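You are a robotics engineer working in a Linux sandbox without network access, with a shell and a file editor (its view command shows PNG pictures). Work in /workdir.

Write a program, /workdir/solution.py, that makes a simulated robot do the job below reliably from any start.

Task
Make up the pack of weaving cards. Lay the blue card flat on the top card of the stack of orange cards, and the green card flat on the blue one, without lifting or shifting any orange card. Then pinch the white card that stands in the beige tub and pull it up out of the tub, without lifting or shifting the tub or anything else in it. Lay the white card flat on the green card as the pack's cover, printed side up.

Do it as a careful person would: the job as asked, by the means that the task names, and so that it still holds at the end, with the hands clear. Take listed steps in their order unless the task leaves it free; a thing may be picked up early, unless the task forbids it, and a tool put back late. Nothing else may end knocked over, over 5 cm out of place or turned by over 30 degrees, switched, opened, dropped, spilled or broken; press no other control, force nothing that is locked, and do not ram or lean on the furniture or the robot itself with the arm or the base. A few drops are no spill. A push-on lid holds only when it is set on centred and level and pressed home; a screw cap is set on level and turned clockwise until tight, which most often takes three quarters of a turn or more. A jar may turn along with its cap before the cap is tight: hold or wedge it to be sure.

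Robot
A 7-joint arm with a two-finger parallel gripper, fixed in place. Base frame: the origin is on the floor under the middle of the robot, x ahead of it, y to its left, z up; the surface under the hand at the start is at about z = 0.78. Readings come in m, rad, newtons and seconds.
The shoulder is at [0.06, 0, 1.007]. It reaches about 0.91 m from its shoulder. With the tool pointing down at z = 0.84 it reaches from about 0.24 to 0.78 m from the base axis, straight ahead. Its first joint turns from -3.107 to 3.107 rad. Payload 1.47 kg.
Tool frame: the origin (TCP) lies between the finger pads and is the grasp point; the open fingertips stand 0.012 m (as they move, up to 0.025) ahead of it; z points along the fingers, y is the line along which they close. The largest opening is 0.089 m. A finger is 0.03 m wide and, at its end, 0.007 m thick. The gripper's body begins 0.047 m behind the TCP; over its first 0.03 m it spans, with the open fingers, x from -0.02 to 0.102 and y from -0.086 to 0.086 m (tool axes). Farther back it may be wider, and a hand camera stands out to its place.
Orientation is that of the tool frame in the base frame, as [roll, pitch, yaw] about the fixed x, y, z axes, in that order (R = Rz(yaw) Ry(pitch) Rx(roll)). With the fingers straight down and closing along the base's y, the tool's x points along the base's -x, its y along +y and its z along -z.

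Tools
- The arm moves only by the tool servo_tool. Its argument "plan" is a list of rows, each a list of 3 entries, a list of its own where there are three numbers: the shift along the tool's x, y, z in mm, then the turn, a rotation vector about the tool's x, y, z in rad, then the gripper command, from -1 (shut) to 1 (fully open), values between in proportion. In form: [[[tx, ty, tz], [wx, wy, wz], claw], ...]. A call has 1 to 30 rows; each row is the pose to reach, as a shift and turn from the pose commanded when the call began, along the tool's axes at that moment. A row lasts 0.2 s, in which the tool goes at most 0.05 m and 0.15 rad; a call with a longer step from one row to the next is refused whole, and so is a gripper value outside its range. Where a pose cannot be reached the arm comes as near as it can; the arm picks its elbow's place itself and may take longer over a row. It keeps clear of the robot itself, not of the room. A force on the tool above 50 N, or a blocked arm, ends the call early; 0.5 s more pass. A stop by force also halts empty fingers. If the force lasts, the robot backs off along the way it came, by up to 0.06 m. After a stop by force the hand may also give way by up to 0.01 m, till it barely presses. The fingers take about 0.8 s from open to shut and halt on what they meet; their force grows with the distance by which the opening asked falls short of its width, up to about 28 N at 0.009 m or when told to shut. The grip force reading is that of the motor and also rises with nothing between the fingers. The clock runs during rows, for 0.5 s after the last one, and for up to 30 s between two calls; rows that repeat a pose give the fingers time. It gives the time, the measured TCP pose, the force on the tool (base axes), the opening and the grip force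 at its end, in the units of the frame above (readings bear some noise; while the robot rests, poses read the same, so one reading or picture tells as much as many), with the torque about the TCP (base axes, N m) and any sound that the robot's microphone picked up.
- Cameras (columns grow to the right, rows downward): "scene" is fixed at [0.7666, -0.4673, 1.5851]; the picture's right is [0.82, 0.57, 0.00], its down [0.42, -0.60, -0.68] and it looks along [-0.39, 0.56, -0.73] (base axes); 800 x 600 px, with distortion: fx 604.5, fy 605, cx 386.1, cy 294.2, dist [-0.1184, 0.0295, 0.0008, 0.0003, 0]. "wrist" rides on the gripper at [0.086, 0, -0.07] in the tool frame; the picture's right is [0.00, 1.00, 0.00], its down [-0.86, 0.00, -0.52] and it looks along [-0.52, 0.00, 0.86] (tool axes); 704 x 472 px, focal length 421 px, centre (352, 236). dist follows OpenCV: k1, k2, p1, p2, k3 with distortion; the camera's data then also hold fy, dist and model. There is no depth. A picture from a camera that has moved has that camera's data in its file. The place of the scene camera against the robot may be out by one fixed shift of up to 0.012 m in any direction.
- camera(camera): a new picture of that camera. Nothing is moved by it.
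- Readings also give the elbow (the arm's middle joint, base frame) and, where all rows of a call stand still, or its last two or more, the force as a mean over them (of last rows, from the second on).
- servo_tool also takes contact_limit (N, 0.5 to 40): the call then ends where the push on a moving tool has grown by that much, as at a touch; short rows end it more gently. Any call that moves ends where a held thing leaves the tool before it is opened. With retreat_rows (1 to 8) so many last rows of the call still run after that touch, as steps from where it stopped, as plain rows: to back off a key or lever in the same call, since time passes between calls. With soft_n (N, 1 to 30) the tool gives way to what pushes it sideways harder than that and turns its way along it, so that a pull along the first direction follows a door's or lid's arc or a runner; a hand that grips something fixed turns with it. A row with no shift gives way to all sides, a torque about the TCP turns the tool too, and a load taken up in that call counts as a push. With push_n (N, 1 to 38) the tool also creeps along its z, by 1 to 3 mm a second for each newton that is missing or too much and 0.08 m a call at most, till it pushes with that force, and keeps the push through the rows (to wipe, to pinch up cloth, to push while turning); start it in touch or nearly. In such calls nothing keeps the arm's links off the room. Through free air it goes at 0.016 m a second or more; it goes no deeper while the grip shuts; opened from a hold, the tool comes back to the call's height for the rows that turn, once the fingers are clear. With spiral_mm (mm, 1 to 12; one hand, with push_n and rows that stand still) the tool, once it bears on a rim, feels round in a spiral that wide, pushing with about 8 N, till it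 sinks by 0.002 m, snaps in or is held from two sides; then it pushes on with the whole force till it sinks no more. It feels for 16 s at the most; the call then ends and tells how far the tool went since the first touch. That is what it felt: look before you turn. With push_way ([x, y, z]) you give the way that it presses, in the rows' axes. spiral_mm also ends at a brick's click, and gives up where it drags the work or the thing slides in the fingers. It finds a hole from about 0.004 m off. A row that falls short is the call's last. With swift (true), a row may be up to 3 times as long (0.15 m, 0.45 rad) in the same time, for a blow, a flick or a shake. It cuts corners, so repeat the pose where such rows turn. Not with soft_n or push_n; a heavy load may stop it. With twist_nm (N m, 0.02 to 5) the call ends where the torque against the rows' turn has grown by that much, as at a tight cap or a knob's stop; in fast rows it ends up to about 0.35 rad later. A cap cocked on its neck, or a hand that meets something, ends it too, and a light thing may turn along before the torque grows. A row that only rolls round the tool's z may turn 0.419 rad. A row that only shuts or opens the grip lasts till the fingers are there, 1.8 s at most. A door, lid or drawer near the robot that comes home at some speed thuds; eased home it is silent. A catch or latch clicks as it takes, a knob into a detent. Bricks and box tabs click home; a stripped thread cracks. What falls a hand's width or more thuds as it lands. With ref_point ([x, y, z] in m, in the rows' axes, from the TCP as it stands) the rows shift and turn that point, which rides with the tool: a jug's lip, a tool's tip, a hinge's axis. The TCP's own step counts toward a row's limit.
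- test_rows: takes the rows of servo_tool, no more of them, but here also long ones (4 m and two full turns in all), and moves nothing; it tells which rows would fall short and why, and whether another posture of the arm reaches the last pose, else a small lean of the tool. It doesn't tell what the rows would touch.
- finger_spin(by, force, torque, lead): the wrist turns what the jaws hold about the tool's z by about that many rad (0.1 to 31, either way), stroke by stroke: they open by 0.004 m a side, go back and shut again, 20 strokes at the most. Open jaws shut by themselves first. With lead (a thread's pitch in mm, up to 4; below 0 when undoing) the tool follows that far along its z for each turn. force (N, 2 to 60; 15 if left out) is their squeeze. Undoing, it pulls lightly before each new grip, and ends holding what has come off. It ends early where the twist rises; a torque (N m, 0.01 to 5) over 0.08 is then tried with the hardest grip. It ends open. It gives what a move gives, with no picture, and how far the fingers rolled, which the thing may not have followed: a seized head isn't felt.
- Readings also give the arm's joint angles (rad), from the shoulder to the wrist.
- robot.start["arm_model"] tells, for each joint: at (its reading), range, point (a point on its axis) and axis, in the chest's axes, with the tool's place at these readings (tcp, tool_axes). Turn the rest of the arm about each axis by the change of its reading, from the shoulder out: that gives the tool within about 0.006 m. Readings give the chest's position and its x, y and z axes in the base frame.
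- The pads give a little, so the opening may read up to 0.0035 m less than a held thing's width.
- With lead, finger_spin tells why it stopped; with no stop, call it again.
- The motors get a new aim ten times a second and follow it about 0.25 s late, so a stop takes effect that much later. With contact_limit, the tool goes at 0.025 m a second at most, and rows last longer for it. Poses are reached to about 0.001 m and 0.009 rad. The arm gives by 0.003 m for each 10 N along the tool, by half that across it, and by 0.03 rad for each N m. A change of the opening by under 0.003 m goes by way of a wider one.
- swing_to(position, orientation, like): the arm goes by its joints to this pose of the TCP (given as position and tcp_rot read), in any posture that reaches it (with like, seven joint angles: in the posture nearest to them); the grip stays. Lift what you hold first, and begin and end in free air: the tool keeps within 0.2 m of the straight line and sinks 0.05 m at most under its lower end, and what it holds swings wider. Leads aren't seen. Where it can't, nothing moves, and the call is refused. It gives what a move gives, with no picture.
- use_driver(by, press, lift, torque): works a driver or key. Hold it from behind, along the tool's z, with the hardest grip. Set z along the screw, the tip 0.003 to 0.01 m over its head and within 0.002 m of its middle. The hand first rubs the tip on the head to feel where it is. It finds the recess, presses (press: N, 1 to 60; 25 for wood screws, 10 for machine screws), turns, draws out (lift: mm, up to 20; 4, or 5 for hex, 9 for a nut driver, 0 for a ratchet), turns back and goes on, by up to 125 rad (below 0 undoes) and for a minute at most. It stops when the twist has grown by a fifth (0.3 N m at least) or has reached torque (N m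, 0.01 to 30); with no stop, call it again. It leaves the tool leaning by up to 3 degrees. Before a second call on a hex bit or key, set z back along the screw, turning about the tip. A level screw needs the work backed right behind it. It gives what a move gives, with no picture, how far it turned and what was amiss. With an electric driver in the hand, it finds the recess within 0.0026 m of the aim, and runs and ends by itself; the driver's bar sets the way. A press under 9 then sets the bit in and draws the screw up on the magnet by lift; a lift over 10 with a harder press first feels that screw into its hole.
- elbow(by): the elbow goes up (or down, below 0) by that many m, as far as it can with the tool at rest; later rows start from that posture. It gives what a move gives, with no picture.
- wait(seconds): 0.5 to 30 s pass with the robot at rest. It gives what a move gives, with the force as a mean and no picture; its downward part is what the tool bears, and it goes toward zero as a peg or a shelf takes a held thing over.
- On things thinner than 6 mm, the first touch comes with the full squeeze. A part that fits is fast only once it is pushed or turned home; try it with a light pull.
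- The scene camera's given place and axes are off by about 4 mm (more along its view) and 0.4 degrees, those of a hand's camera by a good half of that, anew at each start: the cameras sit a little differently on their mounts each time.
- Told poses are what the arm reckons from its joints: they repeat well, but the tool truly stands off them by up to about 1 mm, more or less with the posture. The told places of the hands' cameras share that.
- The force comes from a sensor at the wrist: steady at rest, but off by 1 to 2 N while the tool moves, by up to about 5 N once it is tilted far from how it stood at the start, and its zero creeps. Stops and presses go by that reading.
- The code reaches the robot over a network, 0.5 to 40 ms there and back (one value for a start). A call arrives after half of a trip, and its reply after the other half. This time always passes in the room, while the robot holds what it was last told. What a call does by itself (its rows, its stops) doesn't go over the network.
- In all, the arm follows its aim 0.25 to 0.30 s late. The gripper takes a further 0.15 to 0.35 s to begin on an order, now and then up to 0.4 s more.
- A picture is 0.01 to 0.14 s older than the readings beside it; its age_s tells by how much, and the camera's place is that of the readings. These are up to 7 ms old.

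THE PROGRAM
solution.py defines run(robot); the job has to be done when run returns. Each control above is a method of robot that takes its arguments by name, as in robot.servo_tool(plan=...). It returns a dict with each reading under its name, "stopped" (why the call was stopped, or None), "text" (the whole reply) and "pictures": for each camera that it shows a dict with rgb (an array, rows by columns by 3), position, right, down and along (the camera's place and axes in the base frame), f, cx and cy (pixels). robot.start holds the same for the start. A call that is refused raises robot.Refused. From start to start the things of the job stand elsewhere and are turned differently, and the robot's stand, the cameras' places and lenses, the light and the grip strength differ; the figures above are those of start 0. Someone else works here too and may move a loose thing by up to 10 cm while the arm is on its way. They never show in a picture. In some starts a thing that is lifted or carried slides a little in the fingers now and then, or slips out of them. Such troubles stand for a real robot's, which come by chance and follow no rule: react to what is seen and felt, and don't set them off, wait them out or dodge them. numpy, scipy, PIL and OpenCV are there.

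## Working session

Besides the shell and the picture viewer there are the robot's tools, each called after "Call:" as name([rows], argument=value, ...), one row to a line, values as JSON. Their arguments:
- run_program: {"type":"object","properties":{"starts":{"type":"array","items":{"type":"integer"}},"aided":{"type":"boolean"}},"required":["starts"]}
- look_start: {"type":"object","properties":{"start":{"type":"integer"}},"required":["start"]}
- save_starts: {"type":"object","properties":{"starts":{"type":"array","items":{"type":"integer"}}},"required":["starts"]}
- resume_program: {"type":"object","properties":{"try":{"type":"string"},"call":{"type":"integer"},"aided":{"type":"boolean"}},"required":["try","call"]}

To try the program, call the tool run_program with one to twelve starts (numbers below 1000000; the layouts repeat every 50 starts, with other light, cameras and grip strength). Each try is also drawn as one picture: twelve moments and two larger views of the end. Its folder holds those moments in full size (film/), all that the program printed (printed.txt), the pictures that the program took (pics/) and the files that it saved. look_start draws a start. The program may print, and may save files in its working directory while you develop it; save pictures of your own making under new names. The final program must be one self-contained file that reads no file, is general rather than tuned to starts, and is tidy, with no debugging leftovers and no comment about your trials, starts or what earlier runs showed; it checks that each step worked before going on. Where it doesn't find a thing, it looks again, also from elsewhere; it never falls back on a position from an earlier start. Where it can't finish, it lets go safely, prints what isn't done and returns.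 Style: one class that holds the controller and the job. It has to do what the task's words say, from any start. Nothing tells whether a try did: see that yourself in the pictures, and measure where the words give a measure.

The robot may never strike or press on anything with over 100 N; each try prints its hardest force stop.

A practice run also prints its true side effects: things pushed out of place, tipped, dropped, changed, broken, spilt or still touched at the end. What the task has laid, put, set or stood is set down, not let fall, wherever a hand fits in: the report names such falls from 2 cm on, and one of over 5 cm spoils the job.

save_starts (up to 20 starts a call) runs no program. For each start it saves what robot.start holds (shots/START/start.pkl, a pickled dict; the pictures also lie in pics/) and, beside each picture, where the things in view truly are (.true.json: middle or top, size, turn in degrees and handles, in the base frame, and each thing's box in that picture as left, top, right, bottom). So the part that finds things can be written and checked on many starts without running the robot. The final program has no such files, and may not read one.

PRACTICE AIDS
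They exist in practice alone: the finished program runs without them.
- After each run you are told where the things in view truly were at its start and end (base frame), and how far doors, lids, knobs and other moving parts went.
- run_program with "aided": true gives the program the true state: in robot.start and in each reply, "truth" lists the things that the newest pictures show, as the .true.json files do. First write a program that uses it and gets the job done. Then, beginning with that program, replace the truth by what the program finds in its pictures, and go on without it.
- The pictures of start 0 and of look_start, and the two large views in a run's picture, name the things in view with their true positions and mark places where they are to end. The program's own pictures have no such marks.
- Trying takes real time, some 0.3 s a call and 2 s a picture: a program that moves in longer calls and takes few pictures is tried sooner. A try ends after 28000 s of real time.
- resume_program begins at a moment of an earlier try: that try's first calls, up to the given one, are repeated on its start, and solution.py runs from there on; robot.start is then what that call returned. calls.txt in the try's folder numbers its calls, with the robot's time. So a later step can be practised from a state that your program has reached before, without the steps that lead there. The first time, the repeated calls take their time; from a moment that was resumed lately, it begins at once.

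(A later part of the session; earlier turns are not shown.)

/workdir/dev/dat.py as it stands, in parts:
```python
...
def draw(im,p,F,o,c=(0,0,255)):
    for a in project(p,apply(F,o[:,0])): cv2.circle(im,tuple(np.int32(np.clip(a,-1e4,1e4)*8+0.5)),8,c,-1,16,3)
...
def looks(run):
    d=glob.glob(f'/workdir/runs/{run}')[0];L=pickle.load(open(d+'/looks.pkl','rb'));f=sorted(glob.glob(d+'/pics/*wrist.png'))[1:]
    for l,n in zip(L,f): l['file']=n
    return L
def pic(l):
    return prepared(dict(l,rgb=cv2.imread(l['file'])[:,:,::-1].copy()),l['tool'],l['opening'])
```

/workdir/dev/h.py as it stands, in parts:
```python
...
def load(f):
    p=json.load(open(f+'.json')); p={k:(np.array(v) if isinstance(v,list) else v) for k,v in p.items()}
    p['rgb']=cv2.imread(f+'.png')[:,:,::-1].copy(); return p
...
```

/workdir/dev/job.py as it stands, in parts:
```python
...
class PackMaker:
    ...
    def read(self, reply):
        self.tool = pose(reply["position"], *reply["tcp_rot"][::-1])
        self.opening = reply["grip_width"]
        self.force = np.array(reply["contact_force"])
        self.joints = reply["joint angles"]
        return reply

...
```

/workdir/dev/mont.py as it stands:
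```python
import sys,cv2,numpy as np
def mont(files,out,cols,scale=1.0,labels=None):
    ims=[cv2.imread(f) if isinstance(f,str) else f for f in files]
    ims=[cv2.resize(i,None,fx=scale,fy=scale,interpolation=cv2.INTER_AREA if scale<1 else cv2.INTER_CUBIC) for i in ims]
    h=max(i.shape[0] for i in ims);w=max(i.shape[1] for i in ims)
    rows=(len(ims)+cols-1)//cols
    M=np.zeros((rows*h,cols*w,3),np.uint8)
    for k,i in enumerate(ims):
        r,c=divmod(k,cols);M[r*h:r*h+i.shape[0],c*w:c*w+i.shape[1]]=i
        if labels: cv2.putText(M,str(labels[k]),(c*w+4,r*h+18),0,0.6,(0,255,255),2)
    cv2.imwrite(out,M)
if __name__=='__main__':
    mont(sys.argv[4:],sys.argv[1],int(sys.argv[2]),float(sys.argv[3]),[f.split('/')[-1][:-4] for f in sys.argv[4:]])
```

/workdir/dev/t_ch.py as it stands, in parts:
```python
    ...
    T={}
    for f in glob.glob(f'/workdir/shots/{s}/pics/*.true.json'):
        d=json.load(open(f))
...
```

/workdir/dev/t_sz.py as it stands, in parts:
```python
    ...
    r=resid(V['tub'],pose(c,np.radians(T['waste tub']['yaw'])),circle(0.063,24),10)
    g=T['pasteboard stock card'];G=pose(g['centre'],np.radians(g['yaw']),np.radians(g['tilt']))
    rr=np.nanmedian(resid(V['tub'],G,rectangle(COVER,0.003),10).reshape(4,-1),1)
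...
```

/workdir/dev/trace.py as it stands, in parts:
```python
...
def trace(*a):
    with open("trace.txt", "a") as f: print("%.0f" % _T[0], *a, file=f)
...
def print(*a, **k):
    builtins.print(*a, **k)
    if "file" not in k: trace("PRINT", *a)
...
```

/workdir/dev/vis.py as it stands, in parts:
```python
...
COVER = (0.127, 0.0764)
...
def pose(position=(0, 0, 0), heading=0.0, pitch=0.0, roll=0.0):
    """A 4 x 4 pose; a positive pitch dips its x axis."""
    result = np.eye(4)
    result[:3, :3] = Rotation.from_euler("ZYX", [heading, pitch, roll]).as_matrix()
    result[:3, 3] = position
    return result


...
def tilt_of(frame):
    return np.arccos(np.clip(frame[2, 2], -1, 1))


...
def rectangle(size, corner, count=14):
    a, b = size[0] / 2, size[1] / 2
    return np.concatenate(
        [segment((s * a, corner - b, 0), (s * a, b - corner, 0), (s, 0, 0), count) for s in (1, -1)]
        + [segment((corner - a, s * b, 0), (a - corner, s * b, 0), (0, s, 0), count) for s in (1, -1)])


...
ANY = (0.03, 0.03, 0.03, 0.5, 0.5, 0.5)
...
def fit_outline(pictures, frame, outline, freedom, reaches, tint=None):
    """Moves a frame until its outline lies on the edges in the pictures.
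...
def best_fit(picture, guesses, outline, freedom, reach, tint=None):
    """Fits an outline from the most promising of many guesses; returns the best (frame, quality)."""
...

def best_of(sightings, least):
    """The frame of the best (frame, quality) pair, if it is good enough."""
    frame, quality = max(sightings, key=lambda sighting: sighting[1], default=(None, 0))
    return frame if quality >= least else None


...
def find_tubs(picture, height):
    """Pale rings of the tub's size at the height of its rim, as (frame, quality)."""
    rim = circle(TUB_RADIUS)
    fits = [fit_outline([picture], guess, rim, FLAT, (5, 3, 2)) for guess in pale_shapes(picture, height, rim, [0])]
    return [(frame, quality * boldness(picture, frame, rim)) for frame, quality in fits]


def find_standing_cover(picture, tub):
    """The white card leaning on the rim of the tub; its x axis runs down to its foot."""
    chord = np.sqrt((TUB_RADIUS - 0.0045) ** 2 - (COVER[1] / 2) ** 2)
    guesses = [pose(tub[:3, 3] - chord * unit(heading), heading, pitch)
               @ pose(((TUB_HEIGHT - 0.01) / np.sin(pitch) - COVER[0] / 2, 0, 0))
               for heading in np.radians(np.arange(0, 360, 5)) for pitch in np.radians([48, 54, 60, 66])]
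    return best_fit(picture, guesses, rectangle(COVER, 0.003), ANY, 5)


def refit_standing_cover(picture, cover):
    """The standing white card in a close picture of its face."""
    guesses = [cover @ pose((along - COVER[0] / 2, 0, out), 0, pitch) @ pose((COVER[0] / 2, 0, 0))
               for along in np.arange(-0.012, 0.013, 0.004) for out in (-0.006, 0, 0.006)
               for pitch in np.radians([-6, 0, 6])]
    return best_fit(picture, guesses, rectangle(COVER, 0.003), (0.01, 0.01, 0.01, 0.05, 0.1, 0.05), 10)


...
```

View /workdir/dev/a.png

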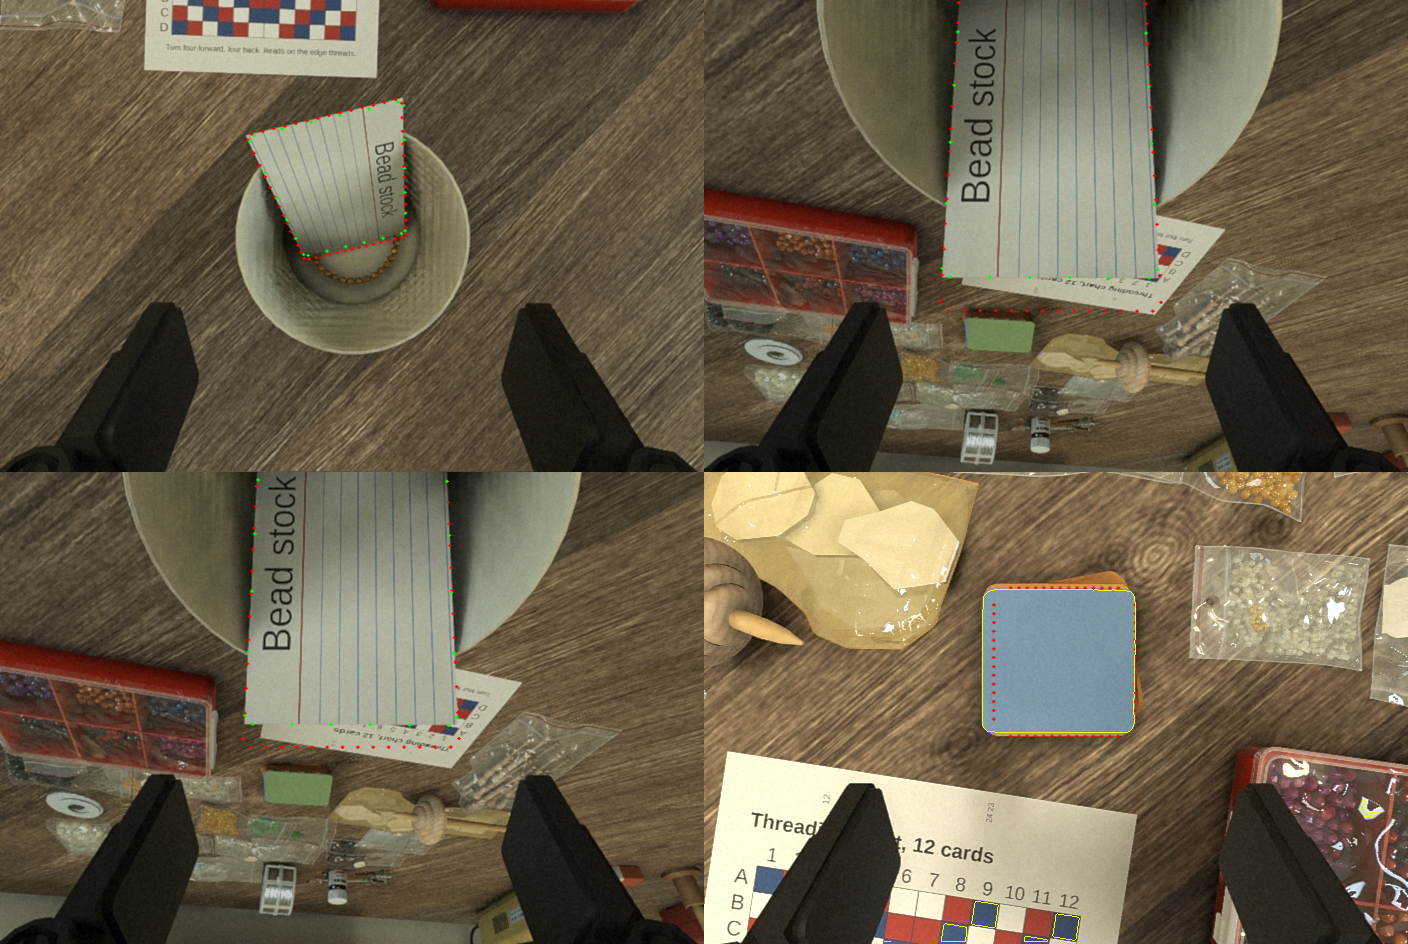

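```bash
cd /workdir/dev; grep -h "on pack orange" ../runs/0{2[4-7],3}*/trace.txt | sed 's/.*array(\[//; s/\]), /,/; s/)\].*//' | awk -F, '{printf "%.1f/%.2f ", $3, $4}'; echo; python3 - <<'E'
s=open('vis.py').read()
s=s.replace('''    """The standing white card in a close picture of its face."""
    guesses = [cover @ pose((along - COVER[0] / 2, 0, out), 0, pitch) @ pose((COVER[0] / 2, 0, 0))
               for along in np.arange(-0.012, 0.013, 0.004) for out in (-0.006, 0, 0.006)
               for pitch in np.radians([-6, 0, 6])]
    return best_fit(picture, guesses, rectangle(COVER, 0.003), (0.01, 0.01, 0.01, 0.05, 0.1, 0.05), 10)
''','''    """The standing white card in a close picture of its face: first its sides, then its top edge."""
    outline, freedom = rectangle(COVER, 0.003), (0.01, 0.01, 0.01, 0.05, 0.1, 0.05)
    guesses = [cover @ pose((along - COVER[0] / 2, 0, out), 0, pitch) @ pose((COVER[0] / 2, 0, 0))
               for along in np.arange(-0.012, 0.013, 0.004) for out in (-0.006, 0, 0.006)
               for pitch in np.radians([-6, 0, 6])]
    return best_along(picture, best_fit(picture, guesses, outline, freedom, 10), outline, freedom)
''')
s=s.replace('''def best_of(''','''def best_along(picture, fit, outline, freedom):
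    """A fit, or a better one slid along its x axis, if clutter beyond its end has led it astray."""
    if fit[1] > 0.95:
        return fit
    guesses = [fit[0] @ pose((along, 0, 0)) for along in np.arange(-0.024, 0.024, 0.0008)]
    return max(fit, best_fit(picture, guesses, outline, freedom, 2), key=lambda fit: fit[1])


def best_of(''')
s=s.replace('''    return best_fit(picture, guesses, rectangle(COVER, 0.003), ANY, 5)
''','''    outline = rectangle(COVER, 0.003)
    return best_along(picture, best_fit(picture, guesses, outline, ANY, 5), outline, ANY)
''')
open('vis.py','w').write(s)
E
cat > t_cov.py <<'E'
from dat import *
import os,json,re,vis
from multiprocessing import Pool
def job(d):
    s=int(d.split('start')[1])%50
    T={t['name']:t for f in glob.glob(f'/workdir/shots/{s}/pics/*.true.json') for t in json.load(open(f))['things']}
    c=np.array(T['pasteboard stock card']['centre'])
    L=looks(d);tr=open(f'/workdir/runs/{d}/trace.txt').read().split('\n');out=[];cover=None
    for line in tr:
        if ' pinch 0.07' in line or 'pinch' in line and '0.0764' in line: break
        if re.match(r'\d+ cover',line):
            t=int(line.split()[0]);l=min(L,key=lambda l:abs(l['t']-t)+(0.01 if 0 else 0));p=pic(l)
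            if 'close' in line: cover,q=refit_standing_cover(p,cover)
            else:
                tub=best_of(find_tubs(p,0.875),0.4);cover,q=find_standing_cover(p,tub)
            old=re.search(r'q (\S+)',line).group(1)
            out.append('%s%s %.2f(%s)'%('c' if 'close' in line else '| o',np.int32(np.round((cover[:3,3]-c)*1000)).tolist(),q,old))
    return d,' '.join(out).replace(', ',',')
D=[os.path.basename(d) for d in sorted(glob.glob('/workdir/runs/03[237]*')+glob.glob('/workdir/runs/027*')) if os.path.exists(d+'/looks.pkl')]
with Pool(2) as P:
    for r in P.imap(job,D): print(*r)
E
time python3 t_cov.py
```

```text
-0.2/0.93 0.2/0.95 0.7/0.98 0.0/0.91 0.5/0.85 -0.2/0.96 1.1/0.93 0.3/0.86 0.9/0.98 0.6/0.95 0.4/0.96 1.9/0.98 0.1/0.91 1.2/0.98 1.1/0.95 1.7/0.98 1.5/0.98 -1.6/0.96 0.7/0.85 0.8/0.94 0.4/0.96 1.2/0.95 1.2/0.96 1.0/0.98 1.1/0.97 0.8/0.98 -0.1/0.98 1.6/0.95 1.4/0.95 -0.8/0.96 0.4/0.96 0.1/0.97 1.3/0.95 0.4/0.95 1.6/0.98 1.4/0.95 1.9/0.95 0.5/0.91 0.7/0.98 0.2/0.98 1.0/0.89 0.4/0.93 0.9/0.91 0.9/0.98 1.7/0.95 2.0/0.85 0.7/0.95 0.8/0.93 
027_start32 | o[3,-1,-19] 0.86(0.84) c[13,-1,-8] 1.00(1.00) c[13,-1,-10] 1.00(1.00)
027_start33 | o[1,-1,3] 0.98(0.98) c[1,-1,2] 1.00(1.00)
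027_start34 | o[2,-1,4] 1.00(1.00) c[-1,0,0] 1.00(1.00)
027_start35 | o[1,1,2] 1.00(1.00) c[0,0,1] 1.00(1.00)
027_start36 | o[0,0,2] 0.96(0.96) c[0,0,1] 1.00(1.00)
027_start37 | o[2,0,3] 0.98(0.98) c[2,0,1] 1.00(1.00)
027_start39 | o[0,0,2] 1.00(1.00) c[0,0,1] 0.97(0.97)
032_start50 | o[0,1,2] 1.00(1.00) c[-1,1,1] 0.95(0.92)
032_start61 | o[1,0,3] 1.00(1.00) c[1,0,1] 1.00(1.00)
032_start62 | o[0,0,1] 1.00(1.00) c[0,-1,1] 1.00(1.00)
032_start67 | o[3,1,7] 0.98(0.98) c[0,0,1] 1.00(1.00)
032_start68 | o[-1,0,1] 1.00(1.00) c[0,0,1] 1.00(1.00)
032_start84 | o[3,0,7] 0.96(0.96) c[-1,0,1] 1.00(1.00)
033_start51 | o[0,1,2] 0.86(0.86) c[-1,0,1] 0.92(0.92)
033_start52 | o[0,1,2] 1.00(1.00) c[0,1,1] 0.97(0.97)
033_start53 | o[0,1,1] 1.00(1.00) c[0,0,0] 1.00(1.00)
033_start54 | o[0,-1,2] 1.00(1.00) c[-2,-1,0] 0.97(0.97)
033_start55 
033_start56 | o[0,0,2] 1.00(1.00) c[0,0,1] 1.00(1.00)
033_start57 | o[1,1,2] 0.98(0.98) c[0,0,1] 0.92(0.89)
033_start58 | o[0,-1,3] 0.95(0.95) c[-1,-1,1] 0.97(0.97)
033_start59 | o[0,1,2] 1.00(1.00) c[1,0,1] 1.00(1.00)
033_start60 | o[2,1,2] 1.00(1.00) c[1,2,1] 0.97(0.97)
037_start1 | o[7,6,-17] 0.79(0.77) c[-1,0,1] 0.87(0.76) c[-1,0,1] 0.86(0.74) | o[-1,0,1] 0.84(0.84) c[-1,0,1] 0.89(0.72) | o[-1,0,1] 0.86(0.86) c[-1,0,1] 0.89(0.72) | o[7,6,-17] 0.82(0.82) c[12,8,-9] 0.83(0.63) | o[-1,0,1] 0.77(0.77) c[-1,0,1] 0.89(0.78) c[-1,0,1] 0.94(0.79)
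037_start14 | o[0,1,1] 1.00(1.00) c[0,0,1] 0.92(0.92)
037_start2 | o[1,1,2] 1.00(1.00) c[0,1,1] 0.95(0.95)
037_start5 | o[1,1,2] 1.00(1.00) c[1,0,1] 1.00(1.00)
037_start63 | o[0,0,2] 1.00(1.00) c[0,-1,1] 1.00(1.00)
037_start64 | o[1,0,2] 1.00(1.00) c[0,0,1] 1.00(1.00)
037_start65 | o[0,0,2] 0.93(0.93) c[0,1,1] 0.97(0.97)
037_start9 | o[1,1,2] 1.00(1.00) c[0,0,1] 1.00(1.00)
real	0m19.322s
user	0m35.086s
sys	0m0.357s
```

```bash
cd /workdir/dev; grep -E "cover|pinch 0.07|hold" ../runs/027_start32/trace.txt | tail -9 | cut -c1-130; cat > t_n.py <<'E'
from dat import *
import re,json
ims=[]
def show(d,ts,s):
    L=looks(d);cover=None
    T={t['name']:t for f in glob.glob(f'/workdir/shots/{s}/pics/*.true.json') for t in json.load(open(f))['things']}['pasteboard stock card']
    true=pose(T['centre'],np.radians(T['yaw']),np.radians(60))
    for t in ts:
        l=min(L,key=lambda l:abs(l['t']-t));p=pic(l);im=cv2.imread(l['file'])
        cover,q=find_standing_cover(p,best_of(find_tubs(p,0.875),0.4)) if cover is None else refit_standing_cover(p,cover)
        draw(im,p,cover,rectangle(COVER,0.003));draw(im,p,true,rectangle(COVER,0.003,6),(0,255,0));ims.append(im)
        print(d,t,q,np.degrees(tilt_of(cover)),fit_outline([p],true,rectangle(COVER,0.003),ANY,(4,3,2))[1])
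ts=[int(l.split()[0]) for l in open('/workdir/runs/027_start32/trace.txt') if re.match(r'\d+ cover',l)]
show('027_start32',ts[:2],32);show('037_start1',[418,426],1)
cv2.imwrite('a.png',np.vstack([np.hstack(ims[:2]),np.hstack(ims[2:])]))
E
python3 t_n.py
```

```text
182 cover [0.452 0.109 0.826] [-164.914   62.491] q 0.84 True
191 cover close [0.462 0.109 0.837] q 1.00 59.9416845360207 True
193 cover close [0.462 0.109 0.835] q 1.00 60.09803647662962 True
198 pinch 0.0763 of 0.0764 [-0.3  0.2  0.1]
202 hold [3.363 0.289 2.257] [ 0.722 11.186 -0.091] q 0.97 w 0.0756
208 hold [ 0.011 -0.334 -0.017] [ 1.267  0.065 -0.041] q 0.97 w 0.0756
212 hold [ 0.095 -0.352  0.146] [ 1.333 -0.002 -0.039] q 1.00 w 0.0756
213 hold [ 0.026 -0.135  0.03 ] [0.497 0.041 0.019] q 1.00 w 0.0756
223 PRINT The pack is made up: blue, green and the white cover.
027_start32 182 0.8571428571428571 62.48361406366222 0.9464285714285714
027_start32 191 1.0 59.942010483610396 0.9722222222222222
037_start1 418 0.8214285714285714 62.21380889000634 0.9464285714285714
037_start1 426 0.8333333333333334 59.48215626065968 0.9705882352941176
```

View /workdir/dev/a.png

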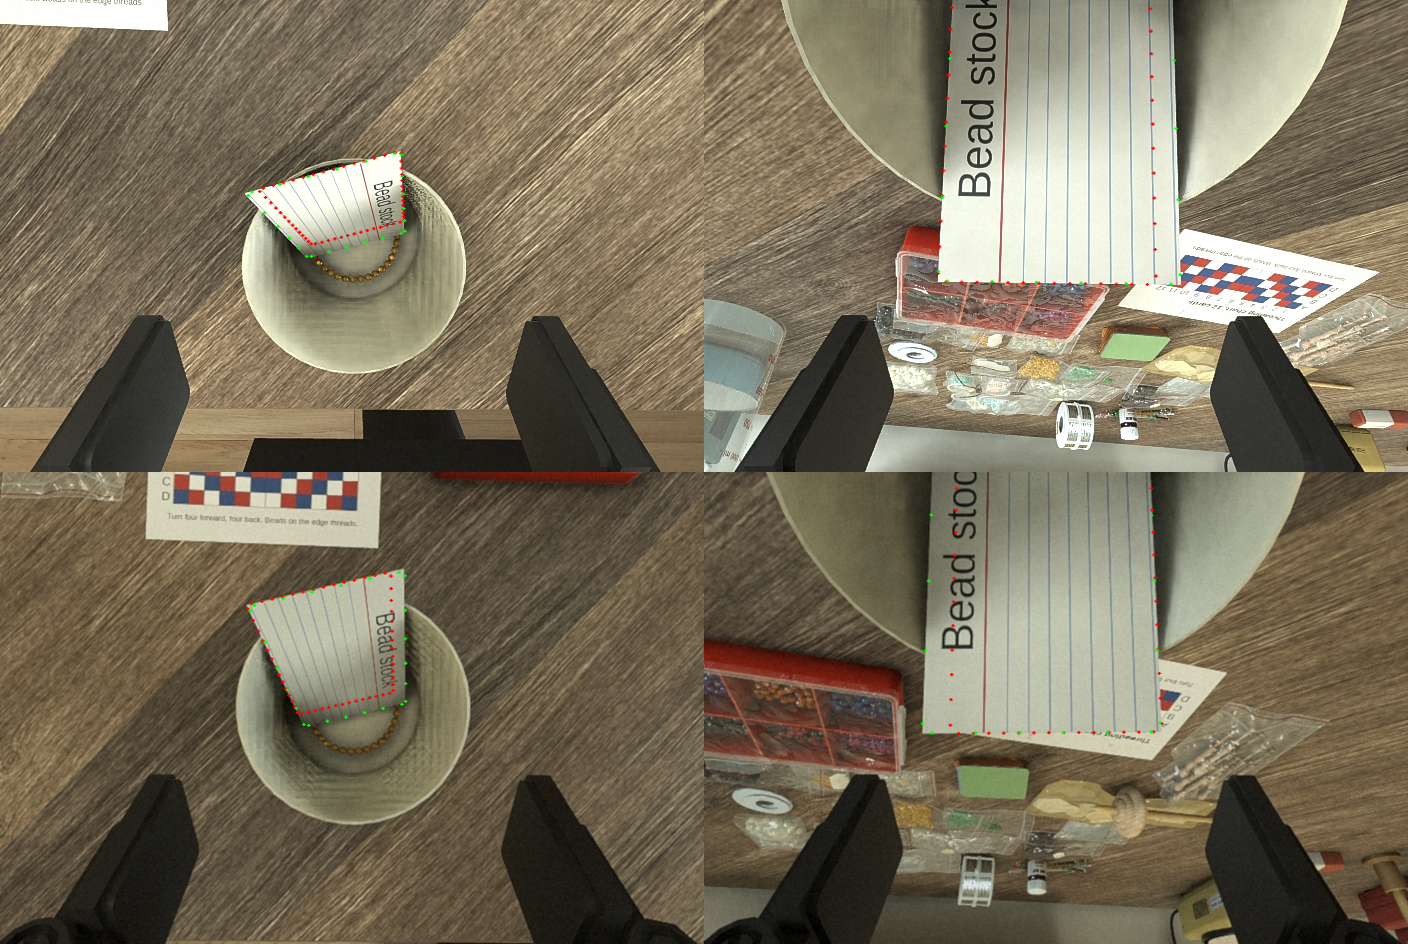

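```bash
cd /workdir/dev; ls; wc vis.py job.py trace.py; cat vis.py
```

```text
__pycache__
a.png
build.sh
chart.py
dat.py
data
exp1.py
exp2.py
exp3.py
exp4.py
exp5.py
exp6.py
exp7.py
exp8.py
h.py
job.py
job_018.py
job_021.py
job_024.py
job_027.py
kin.py
m0.png
m1.png
m2.png
mont.py
stats.py
sum.py
t_c.py
t_cal.py
t_ch.py
t_chart.py
t_cov.py
t_d.py
t_f2.py
t_fing.py
t_h.py
t_hh.py
t_hv.py
t_hw.py
t_l.py
t_m.py
t_mv.py
t_n.py
t_ov.py
t_q.py
t_r.py
t_sz.py
t_tub.py
t_v.py
t_w.py
t_wp.py
t_z.py
table.py
trace.py
vis.py
vis_021.py
vis_024.py
vis_027.py
w0.png
  506  3125 23586 vis.py
  668  3815 34578 job.py
   30   159  1417 trace.py
 1204  7099 59581 total
import cv2
import numpy as np
from scipy import ndimage, sparse
from scipy.optimize import least_squares
from scipy.sparse.csgraph import dijkstra
from scipy.spatial.transform import Rotation

# The things of the job (m).
CARD = (0.0584, 0.0612)
CARD_THICKNESS = 0.0008
COVER = (0.127, 0.0764)
COVER_RULE = 0.0188          # the red rule, from the cover's middle line
TUB_RADIUS = 0.0627
TUB_HEIGHT = 0.095
TUB_REACH = 0.075            # its radius with the white card's corners

# The robot (m).
FULL_OPENING = 0.0887
FINGER_HALF_WIDTH = 0.016
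SHOULDER = np.array([0.06, 0.0, 1.007])
WRIST_BEHIND = 0.247         # along the tool's axis, from the TCP
WRIST_OFFSET = 0.076         # from that axis, toward the shoulder
ARM_LENGTH = 0.62            # from shoulder to wrist, with the elbow still a little bent

# Heights over the table (m) and places to look from.
TABLE_HEIGHT = 0.78          # roughly; the first touch tells it
CARRY_HEIGHT = 0.045
COVER_CARRY_HEIGHT = 0.075   # its far end clears the pack even if it droops
LOOK_HEIGHT = 0.12
SAFE_HEIGHT = 0.19
SWING_HEIGHT = 0.27
SURVEY_HEIGHT = 0.45
VIEWPOINTS = ((0.40, -0.22), (0.46, 0.10), (0.40, 0.44), (0.64, 0.26),
              (0.58, 0.50), (0.60, -0.08), (0.36, 0.24), (0.52, -0.36))

# Sliding, pinching and retrying.
STANCE = 0.02                # the opening while the fingertips press on a card
PRESS_FORCE = 9.0
LIGHT_FORCE = 3.0            # on a card whose corner may lie on a sheet of paper
TURNING_RUN = 0.08           # a card turns well only while it slides: m for each rad
CARD_INSET = 0.0075          # how far inside the edge an overhanging card's middle stays
COVER_INSET = 0.033
EDGE_GAP = 0.0015
CARD_LEAN = np.radians(38)
COVER_LEAN = np.radians(42)
GREATEST_LEAN = np.radians(50)
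CARRY_DIP = np.radians(20)
SQUEEZE = 0.006
GREATEST_OFFSET = 0.018      # of a laid card from the pack's middle
ATTEMPTS = 6


# ---------------------------------------------------------------- geometry

def pose(position=(0, 0, 0), heading=0.0, pitch=0.0, roll=0.0):
    """A 4 x 4 pose; a positive pitch dips its x axis."""
    result = np.eye(4)
    result[:3, :3] = Rotation.from_euler("ZYX", [heading, pitch, roll]).as_matrix()
    result[:3, 3] = position
    return result


def apply(frame, points):
    return np.asarray(points, float) @ frame[:3, :3].T + frame[:3, 3]


def shifted(frame, by):
    return pose(by) @ frame


def heading_of(frame):
    return np.arctan2(-frame[0, 1], frame[1, 1])


def tilt_of(frame):
    return np.arccos(np.clip(frame[2, 2], -1, 1))


def apart(frame, other):
    """The distance of two frames, seen from above."""
    return np.linalg.norm((frame - other)[:2, 3])


def wrap(angle, period=2 * np.pi):
    return (angle + period / 2) % period - period / 2


def unit(heading):
    return np.array([np.cos(heading), np.sin(heading), 0.0])


def size_of(name):
    return COVER if name == "white" else CARD


def tip_ahead(opening):
    """How far the linkage holds the fingertips ahead of the TCP."""
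    return np.sqrt(0.055 ** 2 - (opening / 2 - 0.009) ** 2) - 0.030


def segment(start, end, outward, count):
    """Samples of a straight edge: rows of point, direction and outward side."""
    start, end = np.array(start, float), np.array(end, float)
    along = (end - start) / np.linalg.norm(end - start)
    return np.array([[point, along, outward] for point in np.linspace(start, end, count)])


def rectangle(size, corner, count=14):
    a, b = size[0] / 2, size[1] / 2
    return np.concatenate(
        [segment((s * a, corner - b, 0), (s * a, b - corner, 0), (s, 0, 0), count) for s in (1, -1)]
        + [segment((corner - a, s * b, 0), (a - corner, s * b, 0), (0, s, 0), count) for s in (1, -1)])


def circle(radius, count=120):
    return np.array([[radius * unit(a), unit(a + np.pi / 2), unit(a)]
                     for a in np.linspace(0, 2 * np.pi, count, endpoint=False)])


def finger_outline(opening):
    """The fingertips' silhouette as the wrist camera sees it, in the tool frame."""
    half, tip, x = opening / 2, tip_ahead(opening), FINGER_HALF_WIDTH
    return np.concatenate([edge for s in (1, -1) for edge in (
        segment((x, s * (half + 0.003), tip - 0.00275), (x, s * (half + 0.006), tip - 0.00275), (0, 0, 1), 8),
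        segment((x, s * (half + 0.00715), tip - 0.004), (x, s * (half + 0.00715), tip - 0.014), (0, s, 0), 8),
        segment((0.011, s * half, tip - 0.002), (-0.008, s * half, tip - 0.002), (0, 0, 1), 8))])


# ------------------------------------------------------------------ vision

def camera_pose(picture):
    result = np.eye(4)
    result[:3] = np.transpose([picture[key] for key in ("right", "down", "along", "position")])
    return result


def project(picture, points):
    """Pixels of points; those behind the camera or far aside come out off the picture."""
    ray = np.asarray(points, float) - picture["position"]
    depth = np.maximum(ray @ picture["along"], 1e-3)
    x = np.clip(ray @ picture["right"] / depth, -2, 2)
    y = np.clip(ray @ picture["down"] / depth, -2, 2)
    if "dist" in picture:
        k1, k2, p1, p2, k3 = picture["dist"]
        r2 = x * x + y * y
        near = np.minimum(r2, 1.0)
        gain = 1 + near * (k1 + near * (k2 + near * k3))
        x, y = (x * gain + 2 * p1 * x * y + p2 * (r2 + 2 * x * x),
                y * gain + 2 * p2 * x * y + p1 * (r2 + 2 * y * y))
    return np.stack([picture["cx"] + picture["f"] * x,
                     picture["cy"] + picture.get("fy", picture["f"]) * y], -1)


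def onto_plane(picture, pixels, height):
    matrix = np.array([[picture["f"], 0, picture["cx"]],
                       [0, picture.get("fy", picture["f"]), picture["cy"]], [0, 0, 1]])
    flat = cv2.undistortPoints(np.float64(pixels).reshape(-1, 1, 2), matrix, picture.get("dist"))[:, 0]
    rays = flat @ np.array([picture["right"], picture["down"]]) + picture["along"]
    return picture["position"] + rays * ((height - picture["position"][2]) / np.minimum(rays[:, 2:], -1e-3))


def sample(image, pixels):
    """The image's values at pixels of any array shape; 0 off the picture."""
    grid = np.float32(pixels).reshape(-1, pixels.shape[-2], 2)
    values = cv2.remap(image, grid, None, cv2.INTER_LINEAR)
    return values.reshape(pixels.shape[:-1] + image.shape[2:])


def prepared(picture, tool=None, opening=0.0):
    """Adds float colours, their tints and a mask of what the fingers leave free."""
    colour = np.float32(picture["rgb"])
    smooth = cv2.GaussianBlur(colour, (0, 0), 1.2) + 4
    free = np.zeros(colour.shape[:2], np.float32)
    free[2:-2, 2:-2] = 1
    if tool is not None:
        half, tip = opening / 2, tip_ahead(opening)
        for s in (1, -1):
            corners = [(x, s * (half + y), tip + z) for x in (-0.018, 0.018)
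                       for y, z in ((-0.001, 0.001), (0.009, 0.001), (-0.001, -0.055), (0.027, -0.055))]
            cv2.fillConvexPoly(free, cv2.convexHull(np.int32(project(picture, apply(tool, corners)))), 0)
    return dict(picture, colour=colour, free=free, light=smooth[..., 1],
                red=np.log(smooth[..., 0] / smooth[..., 1]), blue=np.log(smooth[..., 2] / smooth[..., 1]))


def colour_mask(picture, name):
    red, blue = picture["red"], picture["blue"]
    if name == "blue":
        mask = (blue - red > 0.06) & (red < -0.04)
    elif name == "green":
        mask = (red < -0.03) & (red + blue < -0.36)
    elif name == "orange":
        mask = (red - blue > 0.78) & (blue < -0.48) & (red < 0.7)
    else:
        seen = (picture["free"] > 0) & (picture["light"] > 50)
        mask = red < max(np.median(red[seen]) - 0.07, 0.06)
        mask &= (red > -0.12) & (blue > -0.42) & (blue < 0.1)
    return np.uint8(mask & (picture["light"] > 40) & (picture["free"] > 0))


def tint_of(picture, name):
    """The mask of a card whose colour nothing beside it has, else None."""
    return colour_mask(picture, name) if name in ("blue", "green") else None


def edge_search(picture, frame, outline, reach, tint=None):
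    """Looks across each sample of an outline for the step in colour.

    Given the mask of the thing's own colour, it takes the first step on the
    way out of that colour. Returns the pixels found, the edge's normals
    there, the steps' heights and which samples are in view.
    """
    points, along, outward = outline[:, 0], outline[:, 1], outline[:, 2]
    pixels = project(picture, apply(frame, points))
    tangent = project(picture, apply(frame, points + 1e-4 * along)) - pixels
    tangent /= np.linalg.norm(tangent, axis=1, keepdims=True) + 1e-9
    normal = tangent[:, ::-1] * [1, -1]
    normal *= np.sign(np.sum(normal * (project(picture, apply(frame, points + 1e-4 * outward)) - pixels), 1))[:, None]
    offsets = np.arange(-reach - 3, reach + 3.1, 0.5)
    across = pixels[:, None] + offsets[:, None] * normal[:, None]
    profile = np.mean([sample(picture["colour"], across + k * tangent[:, None]) for k in range(-3, 4)], 0)
    blur = 2.0 + reach / 6
    step = 2.5 * blur * np.linalg.norm(ndimage.gaussian_filter1d(profile, blur, axis=1, order=1), axis=2)
    free = ndimage.minimum_filter1d(sample(picture["free"], across), 9, axis=1) > 0.5
    crest = step * free * (step == ndimage.maximum_filter1d(step, 3, axis=1))
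    weight = 1 - 0.4 * (offsets / reach) ** 2
    if tint is not None:
        inside = sample(tint, across - 3 * normal[:, None]) > 0
        crest *= np.cumsum(~inside, 1) < 3
        weight = weight * np.exp(-(np.cumsum(np.maximum(crest - 8, 0), 1) - np.maximum(crest - 8, 0)) / 20)
    peak = 6 + np.argmax((crest * weight)[:, 6:-6], 1)
    rows = np.arange(len(peak))
    low, top, high = (step[rows, peak + k] for k in (-1, 0, 1))
    fine = np.clip((high - low) / np.maximum(2 * (2 * top - low - high), 1e-6), -1, 1)
    found = pixels + (offsets[peak] + 0.5 * fine)[:, None] * normal
    return found, normal, crest[rows, peak], free[:, len(offsets) // 2]


FLAT = (0.05, 0.05, 0, 0, 0, 1)
LEVEL = (0.05, 0.05, 0.02, 0, 0, 1)
LYING = (0.05, 0.05, 0.002, 0, 0, 1)
ANY = (0.03, 0.03, 0.03, 0.5, 0.5, 0.5)
PINCHED = (0.005, 0.001, 0.003, 0.02, 0.08, 0.02)


def fit_outline(pictures, frame, outline, freedom, reaches, tint=None):
    """Moves a frame until its outline lies on the edges in the pictures.

    freedom holds how far it may plausibly shift along, and turn about, its
    own axes. Returns the frame and the share of the visible outline that
    then lies on an edge.
    """
    freedom = np.array(freedom, float)

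    def moved(change):
        step = pose(change[:3] * freedom[:3])
        step[:3, :3] = Rotation.from_rotvec(change[3:] * freedom[3:]).as_matrix()
        return frame @ step

    def misfit(change):
        points = apply(moved(change), outline[:, 0])
        return np.concatenate([np.sum((project(picture, points) - found) * normal, 1)[seen & (step > 5)]
                               for picture, (found, normal, step, seen) in zip(pictures, edges)])

    def soft(change):
        error = misfit(change) / scale
        return np.r_[np.sign(error) * np.sqrt(np.log1p(error ** 2)), change]

    change = np.zeros(6)
    for reach in reaches:
        edges = [edge_search(picture, moved(change), outline, reach, tint) for picture in pictures]
        scale = reach / 4
        change = least_squares(soft, change, diff_step=None, max_nfev=25).x
    visible = sum(seen.sum() for *_, seen in edges)
    return moved(change), np.sum(np.abs(misfit(change)) < 1.0) / max(visible, 0.5 * len(outline))


def boldness(picture, frame, outline):
    """1 where an outline lies on edges much stronger than the grain of wood, less otherwise."""
    *_, step, seen = edge_search(picture, frame, outline, 2)
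    return min(1.0, np.median(step[seen]) / 50) if seen.any() else 0.0


def best_fit(picture, guesses, outline, freedom, reach, tint=None):
    """Fits an outline from the most promising of many guesses; returns the best (frame, quality)."""
    def promise(frame):
        *_, step, seen = edge_search(picture, frame, outline, reach, tint)
        return np.sum(np.log1p(step) * seen) / max(seen.sum(), 0.5 * len(outline))

    fits = [fit_outline([picture], frame, outline, freedom, (1.5 * reach, reach / 2 + 2, 3, 2), tint)
            for frame in sorted(guesses, key=promise, reverse=True)[:8]]
    return max(fits, key=lambda fit: fit[1])


def best_along(picture, fit, outline, freedom):
    """A fit, or a better one slid along its x axis, if clutter beyond its end has led it astray."""
    if fit[1] > 0.95:
        return fit
    guesses = [fit[0] @ pose((along, 0, 0)) for along in np.arange(-0.024, 0.024, 0.0008)]
    return max(fit, best_fit(picture, guesses, outline, freedom, 2), key=lambda fit: fit[1])


def best_of(sightings, least):
    """The frame of the best (frame, quality) pair, if it is good enough."""
    frame, quality = max(sightings, key=lambda sighting: sighting[1], default=(None, 0))
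    return frame if quality >= least else None


def patch(frame, size, count=9):
    """A grid of points on a rectangle."""
    a, b = np.meshgrid(*(np.linspace(-side / 2, side / 2, count) for side in size), indexing="ij")
    return apply(frame, np.stack([a, b, 0 * a], -1))


def share(picture, mask, points):
    """The share of the points in view that lie on the mask, and the share in view."""
    pixels = project(picture, points)
    seen = sample(picture["free"], pixels) > 0.5
    return (sample(mask, pixels)[seen] > 0).sum() / max(seen.sum(), 1), seen.mean()


def pale_shapes(picture, height, outline, headings):
    """The frames at a height where edges round something pale follow an outline best."""
    cell = 0.002
    half = int(np.linalg.norm(outline[:, 0], axis=1).max() / cell) + 4
    middle = onto_plane(picture, [picture["cx"], picture["cy"]], height)[0]
    points = patch(pose(middle), (400 * cell, 400 * cell), 401)
    pixels = project(picture, points)
    slope = np.array(np.gradient(cv2.GaussianBlur(sample(picture["light"], pixels), (0, 0), 0.8)))
    slope /= np.linalg.norm(slope, axis=0) + 2
    pale = np.float32(sample(colour_mask(picture, "white"), pixels))
    scores = []
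    for heading in headings:
        rim, _, outward = np.moveaxis(apply(pose(heading=heading), outline), 1, 0)
        cells = np.int32(np.round(rim[:, :2] / cell)) + half
        body = cv2.fillConvexPoly(np.zeros((2 * half + 1,) * 2), cv2.convexHull(cells[:, ::-1].copy()), 1)
        edges = 0
        for i, j in np.ndindex(2, 2):
            kernel = np.zeros_like(body)
            np.add.at(kernel, tuple(cells.T), outward[:, i] * outward[:, j] / len(outline))
            edges += cv2.filter2D(slope[i] * slope[j], -1, cv2.GaussianBlur(kernel, (0, 0), 0.6))
        scores.append(edges * cv2.filter2D(pale, -1, body / body.sum()))
    score, turn = np.max(scores, 0), np.argmax(scores, 0)
    peaks = np.argwhere((score == ndimage.maximum_filter(score, 21)) & (score > 0.1))
    peaks = sorted(peaks, key=lambda peak: -score[tuple(peak)])[:6]
    return [pose(points[i, j], headings[turn[i, j]]) for i, j in peaks]


def coloured_patches(picture, name, height):
    """The frames at a height of the patches that have a small card's colour and about its size."""
    mask = cv2.morphologyEx(colour_mask(picture, name), cv2.MORPH_OPEN, np.ones((5, 5), np.uint8))
    for contour in cv2.findContours(mask, cv2.RETR_EXTERNAL, cv2.CHAIN_APPROX_NONE)[0]:
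        rim = np.float32(onto_plane(picture, contour, height)[:, :2] * 1000)
        middle, sides, angle = cv2.minAreaRect(rim)
        if 0.2 < cv2.contourArea(rim) / 1e6 / np.prod(CARD) < 1.6 and max(sides) / 1000 < 1.4 * max(CARD):
            yield pose((middle[0] / 1000, middle[1] / 1000, height), np.radians(angle))


def fit_card(picture, name, guess, freedom):
    """The card near a guess, either way round, and how well it fits, from 0 to 1."""
    size, tint = size_of(name), tint_of(picture, name)
    outline = rectangle(size, 0.007)
    reach = np.clip(0.006 * picture["f"] / np.linalg.norm(guess[:3, 3] - picture["position"]), 6, 20)
    fits = [fit_outline([picture], guess @ pose(heading=turn), outline, freedom, (reach, reach / 2, 3, 2), tint)
            for turn in ((0,) if name == "white" else (0, np.pi / 2))]
    frame, quality = max(fits, key=lambda fit: fit[1])
    filled, in_view = share(picture, colour_mask(picture, name), patch(frame, np.subtract(size, 0.012)))
    quality *= min(1.0, in_view / 0.75) * (boldness(picture, frame, outline) if name == "white" else filled)
    if freedom == LYING:
        ray = frame[:3, 3] - picture["position"]
        frame = shifted(frame, ray * (guess - frame)[2, 3] / ray[2])
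    return frame, quality


def find_cards(picture, name, height, freedom=LYING):
    """All that may be this card lying at a height, as (frame, quality)."""
    if name == "white":
        guesses = pale_shapes(picture, height, rectangle(COVER, 0.003, 30), np.radians(np.arange(0, 180, 4)))
    else:
        guesses = coloured_patches(picture, name, height)
    return [fit_card(picture, name, guess, freedom) for guess in guesses]


def find_edge(pictures, guess, reach, length, turn, cell):
    """The table's edge near a guess, whose x axis points onto the table.

    Lines on the floor shift between viewpoints; only the edge stays put.
    """
    across = np.arange(-reach - 8 * cell, reach + 8.5 * cell, cell)
    along = np.arange(-length, length, 2 * cell)
    a, b = np.meshgrid(across, along, indexing="ij")
    best = (0.0, guess)
    for heading in np.arange(-turn, turn + 1e-9, cell / length):
        frame = guess @ pose(heading=heading)
        points = apply(frame, np.stack([a, b, 0 * a], -1))
        scores = []
        for picture in pictures:
            pixels = project(picture, points)
            seen = cv2.erode(sample(picture["free"], pixels), np.ones((9, 25))) > 0.5
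            step = ndimage.gaussian_filter1d(cv2.blur(sample(picture["colour"], pixels), (25, 1)), 1.2, 0, 1)
            step = np.linalg.norm(step, axis=2)
            scores.append(np.log((np.sum(np.log1p(step) * seen, 1) + 15) / (seen.sum(1) + 30)))
        score = np.exp(np.mean(scores, 0))
        peak = 8 + np.argmax(score[8:-8])
        if score[peak] > best[0]:
            low, top, high = score[peak - 1:peak + 2]
            fine = np.clip((high - low) / max(2 * (2 * top - low - high), 1e-6), -1, 1)
            best = (top, frame @ pose((across[peak] + fine * cell, 0, 0)), top / np.median(score))
    return best[1], best[2]


def find_tubs(picture, height):
    """Pale rings of the tub's size at the height of its rim, as (frame, quality)."""
    rim = circle(TUB_RADIUS)
    fits = [fit_outline([picture], guess, rim, FLAT, (5, 3, 2)) for guess in pale_shapes(picture, height, rim, [0])]
    return [(frame, quality * boldness(picture, frame, rim)) for frame, quality in fits]


def find_standing_cover(picture, tub):
    """The white card leaning on the rim of the tub; its x axis runs down to its foot."""
    chord = np.sqrt((TUB_RADIUS - 0.0045) ** 2 - (COVER[1] / 2) ** 2)
    guesses = [pose(tub[:3, 3] - chord * unit(heading), heading, pitch)
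               @ pose(((TUB_HEIGHT - 0.01) / np.sin(pitch) - COVER[0] / 2, 0, 0))
               for heading in np.radians(np.arange(0, 360, 5)) for pitch in np.radians([48, 54, 60, 66])]
    outline = rectangle(COVER, 0.003)
    return best_along(picture, best_fit(picture, guesses, outline, ANY, 5), outline, ANY)


def refit_standing_cover(picture, cover):
    """The standing white card in a close picture of its face: first its sides, then its top edge."""
    outline, freedom = rectangle(COVER, 0.003), (0.01, 0.01, 0.01, 0.05, 0.1, 0.05)
    guesses = [cover @ pose((along - COVER[0] / 2, 0, out), 0, pitch) @ pose((COVER[0] / 2, 0, 0))
               for along in np.arange(-0.012, 0.013, 0.004) for out in (-0.006, 0, 0.006)
               for pitch in np.radians([-6, 0, 6])]
    return best_along(picture, best_fit(picture, guesses, outline, freedom, 10), outline, freedom)


def find_held_card(picture, name, card, size):
    """The card in the fingers, where it may have slid out and drooped."""
    outline, tint = rectangle(size, 0.007), tint_of(picture, name)
    unmoved = fit_outline([picture], card, outline, PINCHED, (8, 4, 3, 2), tint)
    if unmoved[1] > 0.95:
        return unmoved
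    guesses = [card @ pose((along - size[0] / 2, 0, -down), 0, pitch) @ pose((size[0] / 2, 0, 0))
               for along in np.arange(-0.004, 0.021, 0.004) for down in (-0.004, 0, 0.004, 0.008)
               for pitch in np.radians(np.arange(-10, 41, 5))]
    slid = best_fit(picture, guesses, outline, PINCHED, 10, tint)
    return slid if slid[1] > unmoved[1] + 0.12 else unmoved


def shows_print(picture, cover):
    """Whether the white card's red rule is on the side in view."""
    along, across = np.meshgrid(np.linspace(-0.05, 0.02, 30), np.arange(-0.033, 0.033, 0.00025), indexing="ij")
    profile = sample(picture["colour"], project(picture, apply(cover, np.stack([along, across, 0 * along], -1))))
    redness = np.log(profile[..., 0].mean(0) + 4) - np.log(profile[..., 1].mean(0) + 4)
    redness -= ndimage.median_filter(redness, 25)
    return redness[np.abs(np.abs(across[0]) - COVER_RULE) < 0.003].max() > 0.03


def bare_wood(picture, points):
    """Which points of the table's plane have the colour that most of the picture has."""
    pixels = project(picture, points)
    seen = sample(picture["free"], pixels) > 0.5
    tints = np.stack([sample(cv2.GaussianBlur(layer, (0, 0), 2.5), pixels)
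                      for layer in (picture["red"], picture["blue"], np.log(picture["light"]))], -1)
    return seen & np.all(np.abs(tints - np.median(tints[seen], 0)) < (0.085, 0.11, 0.6), -1)


# ---------------------------------------------------------------- planning

CELL = 0.01
GRID = np.stack(np.meshgrid(np.arange(0.1, 0.95, CELL), np.arange(-0.7, 0.8, CELL), indexing="ij"), -1)


def distance_from(point):
    return np.linalg.norm(GRID - point[:2], axis=-1)


def crowding(distance, wanted):
    """A cost that grows steeply where a distance is less than wanted."""
    return (np.maximum(wanted - distance, 0) / 0.01) ** 2


def cheapest_route(start, cost, end_cost):
    """The points of the grid's cheapest way from start to wherever it is cheapest to end."""
    index = np.arange(cost.size).reshape(cost.shape)
    tails, heads, weights = [], [], []
    for i, j in ((1, 0), (0, 1), (1, 1), (1, -1), (2, 1), (2, -1), (1, 2), (1, -2)):
        tail, head = index[2:-2, 2:-2].ravel(), np.roll(index, (-i, -j), (0, 1))[2:-2, 2:-2].ravel()
        tails.append(tail)
        heads.append(head)
        weights.append(np.hypot(i, j) * CELL * (cost.flat[tail] + cost.flat[head]) / 2)
    graph = sparse.csr_matrix((np.concatenate(weights), (np.concatenate(tails), np.concatenate(heads))),
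                              (cost.size, cost.size))
    total, before = dijkstra(graph, False, np.argmin(distance_from(start)), return_predecessors=True)
    cells = [np.argmin(total + end_cost.ravel())]
    while before[cells[-1]] >= 0:
        cells.append(before[cells[-1]])
    return GRID.reshape(-1, 2)[cells[::-1]]


def resampled(points, step, limit=np.inf):
    """Evenly spaced points along a polyline, from its start and for limit at most."""
    reached = np.r_[0, np.cumsum(np.linalg.norm(np.diff(points, axis=0), axis=1))]
    length = min(reached[-1], limit)
    stations = np.linspace(0, length, max(int(np.ceil(length / step - 1e-6)), 1) + 1)
    return np.stack([np.interp(stations, reached, column) for column in np.transpose(points)], -1)
```

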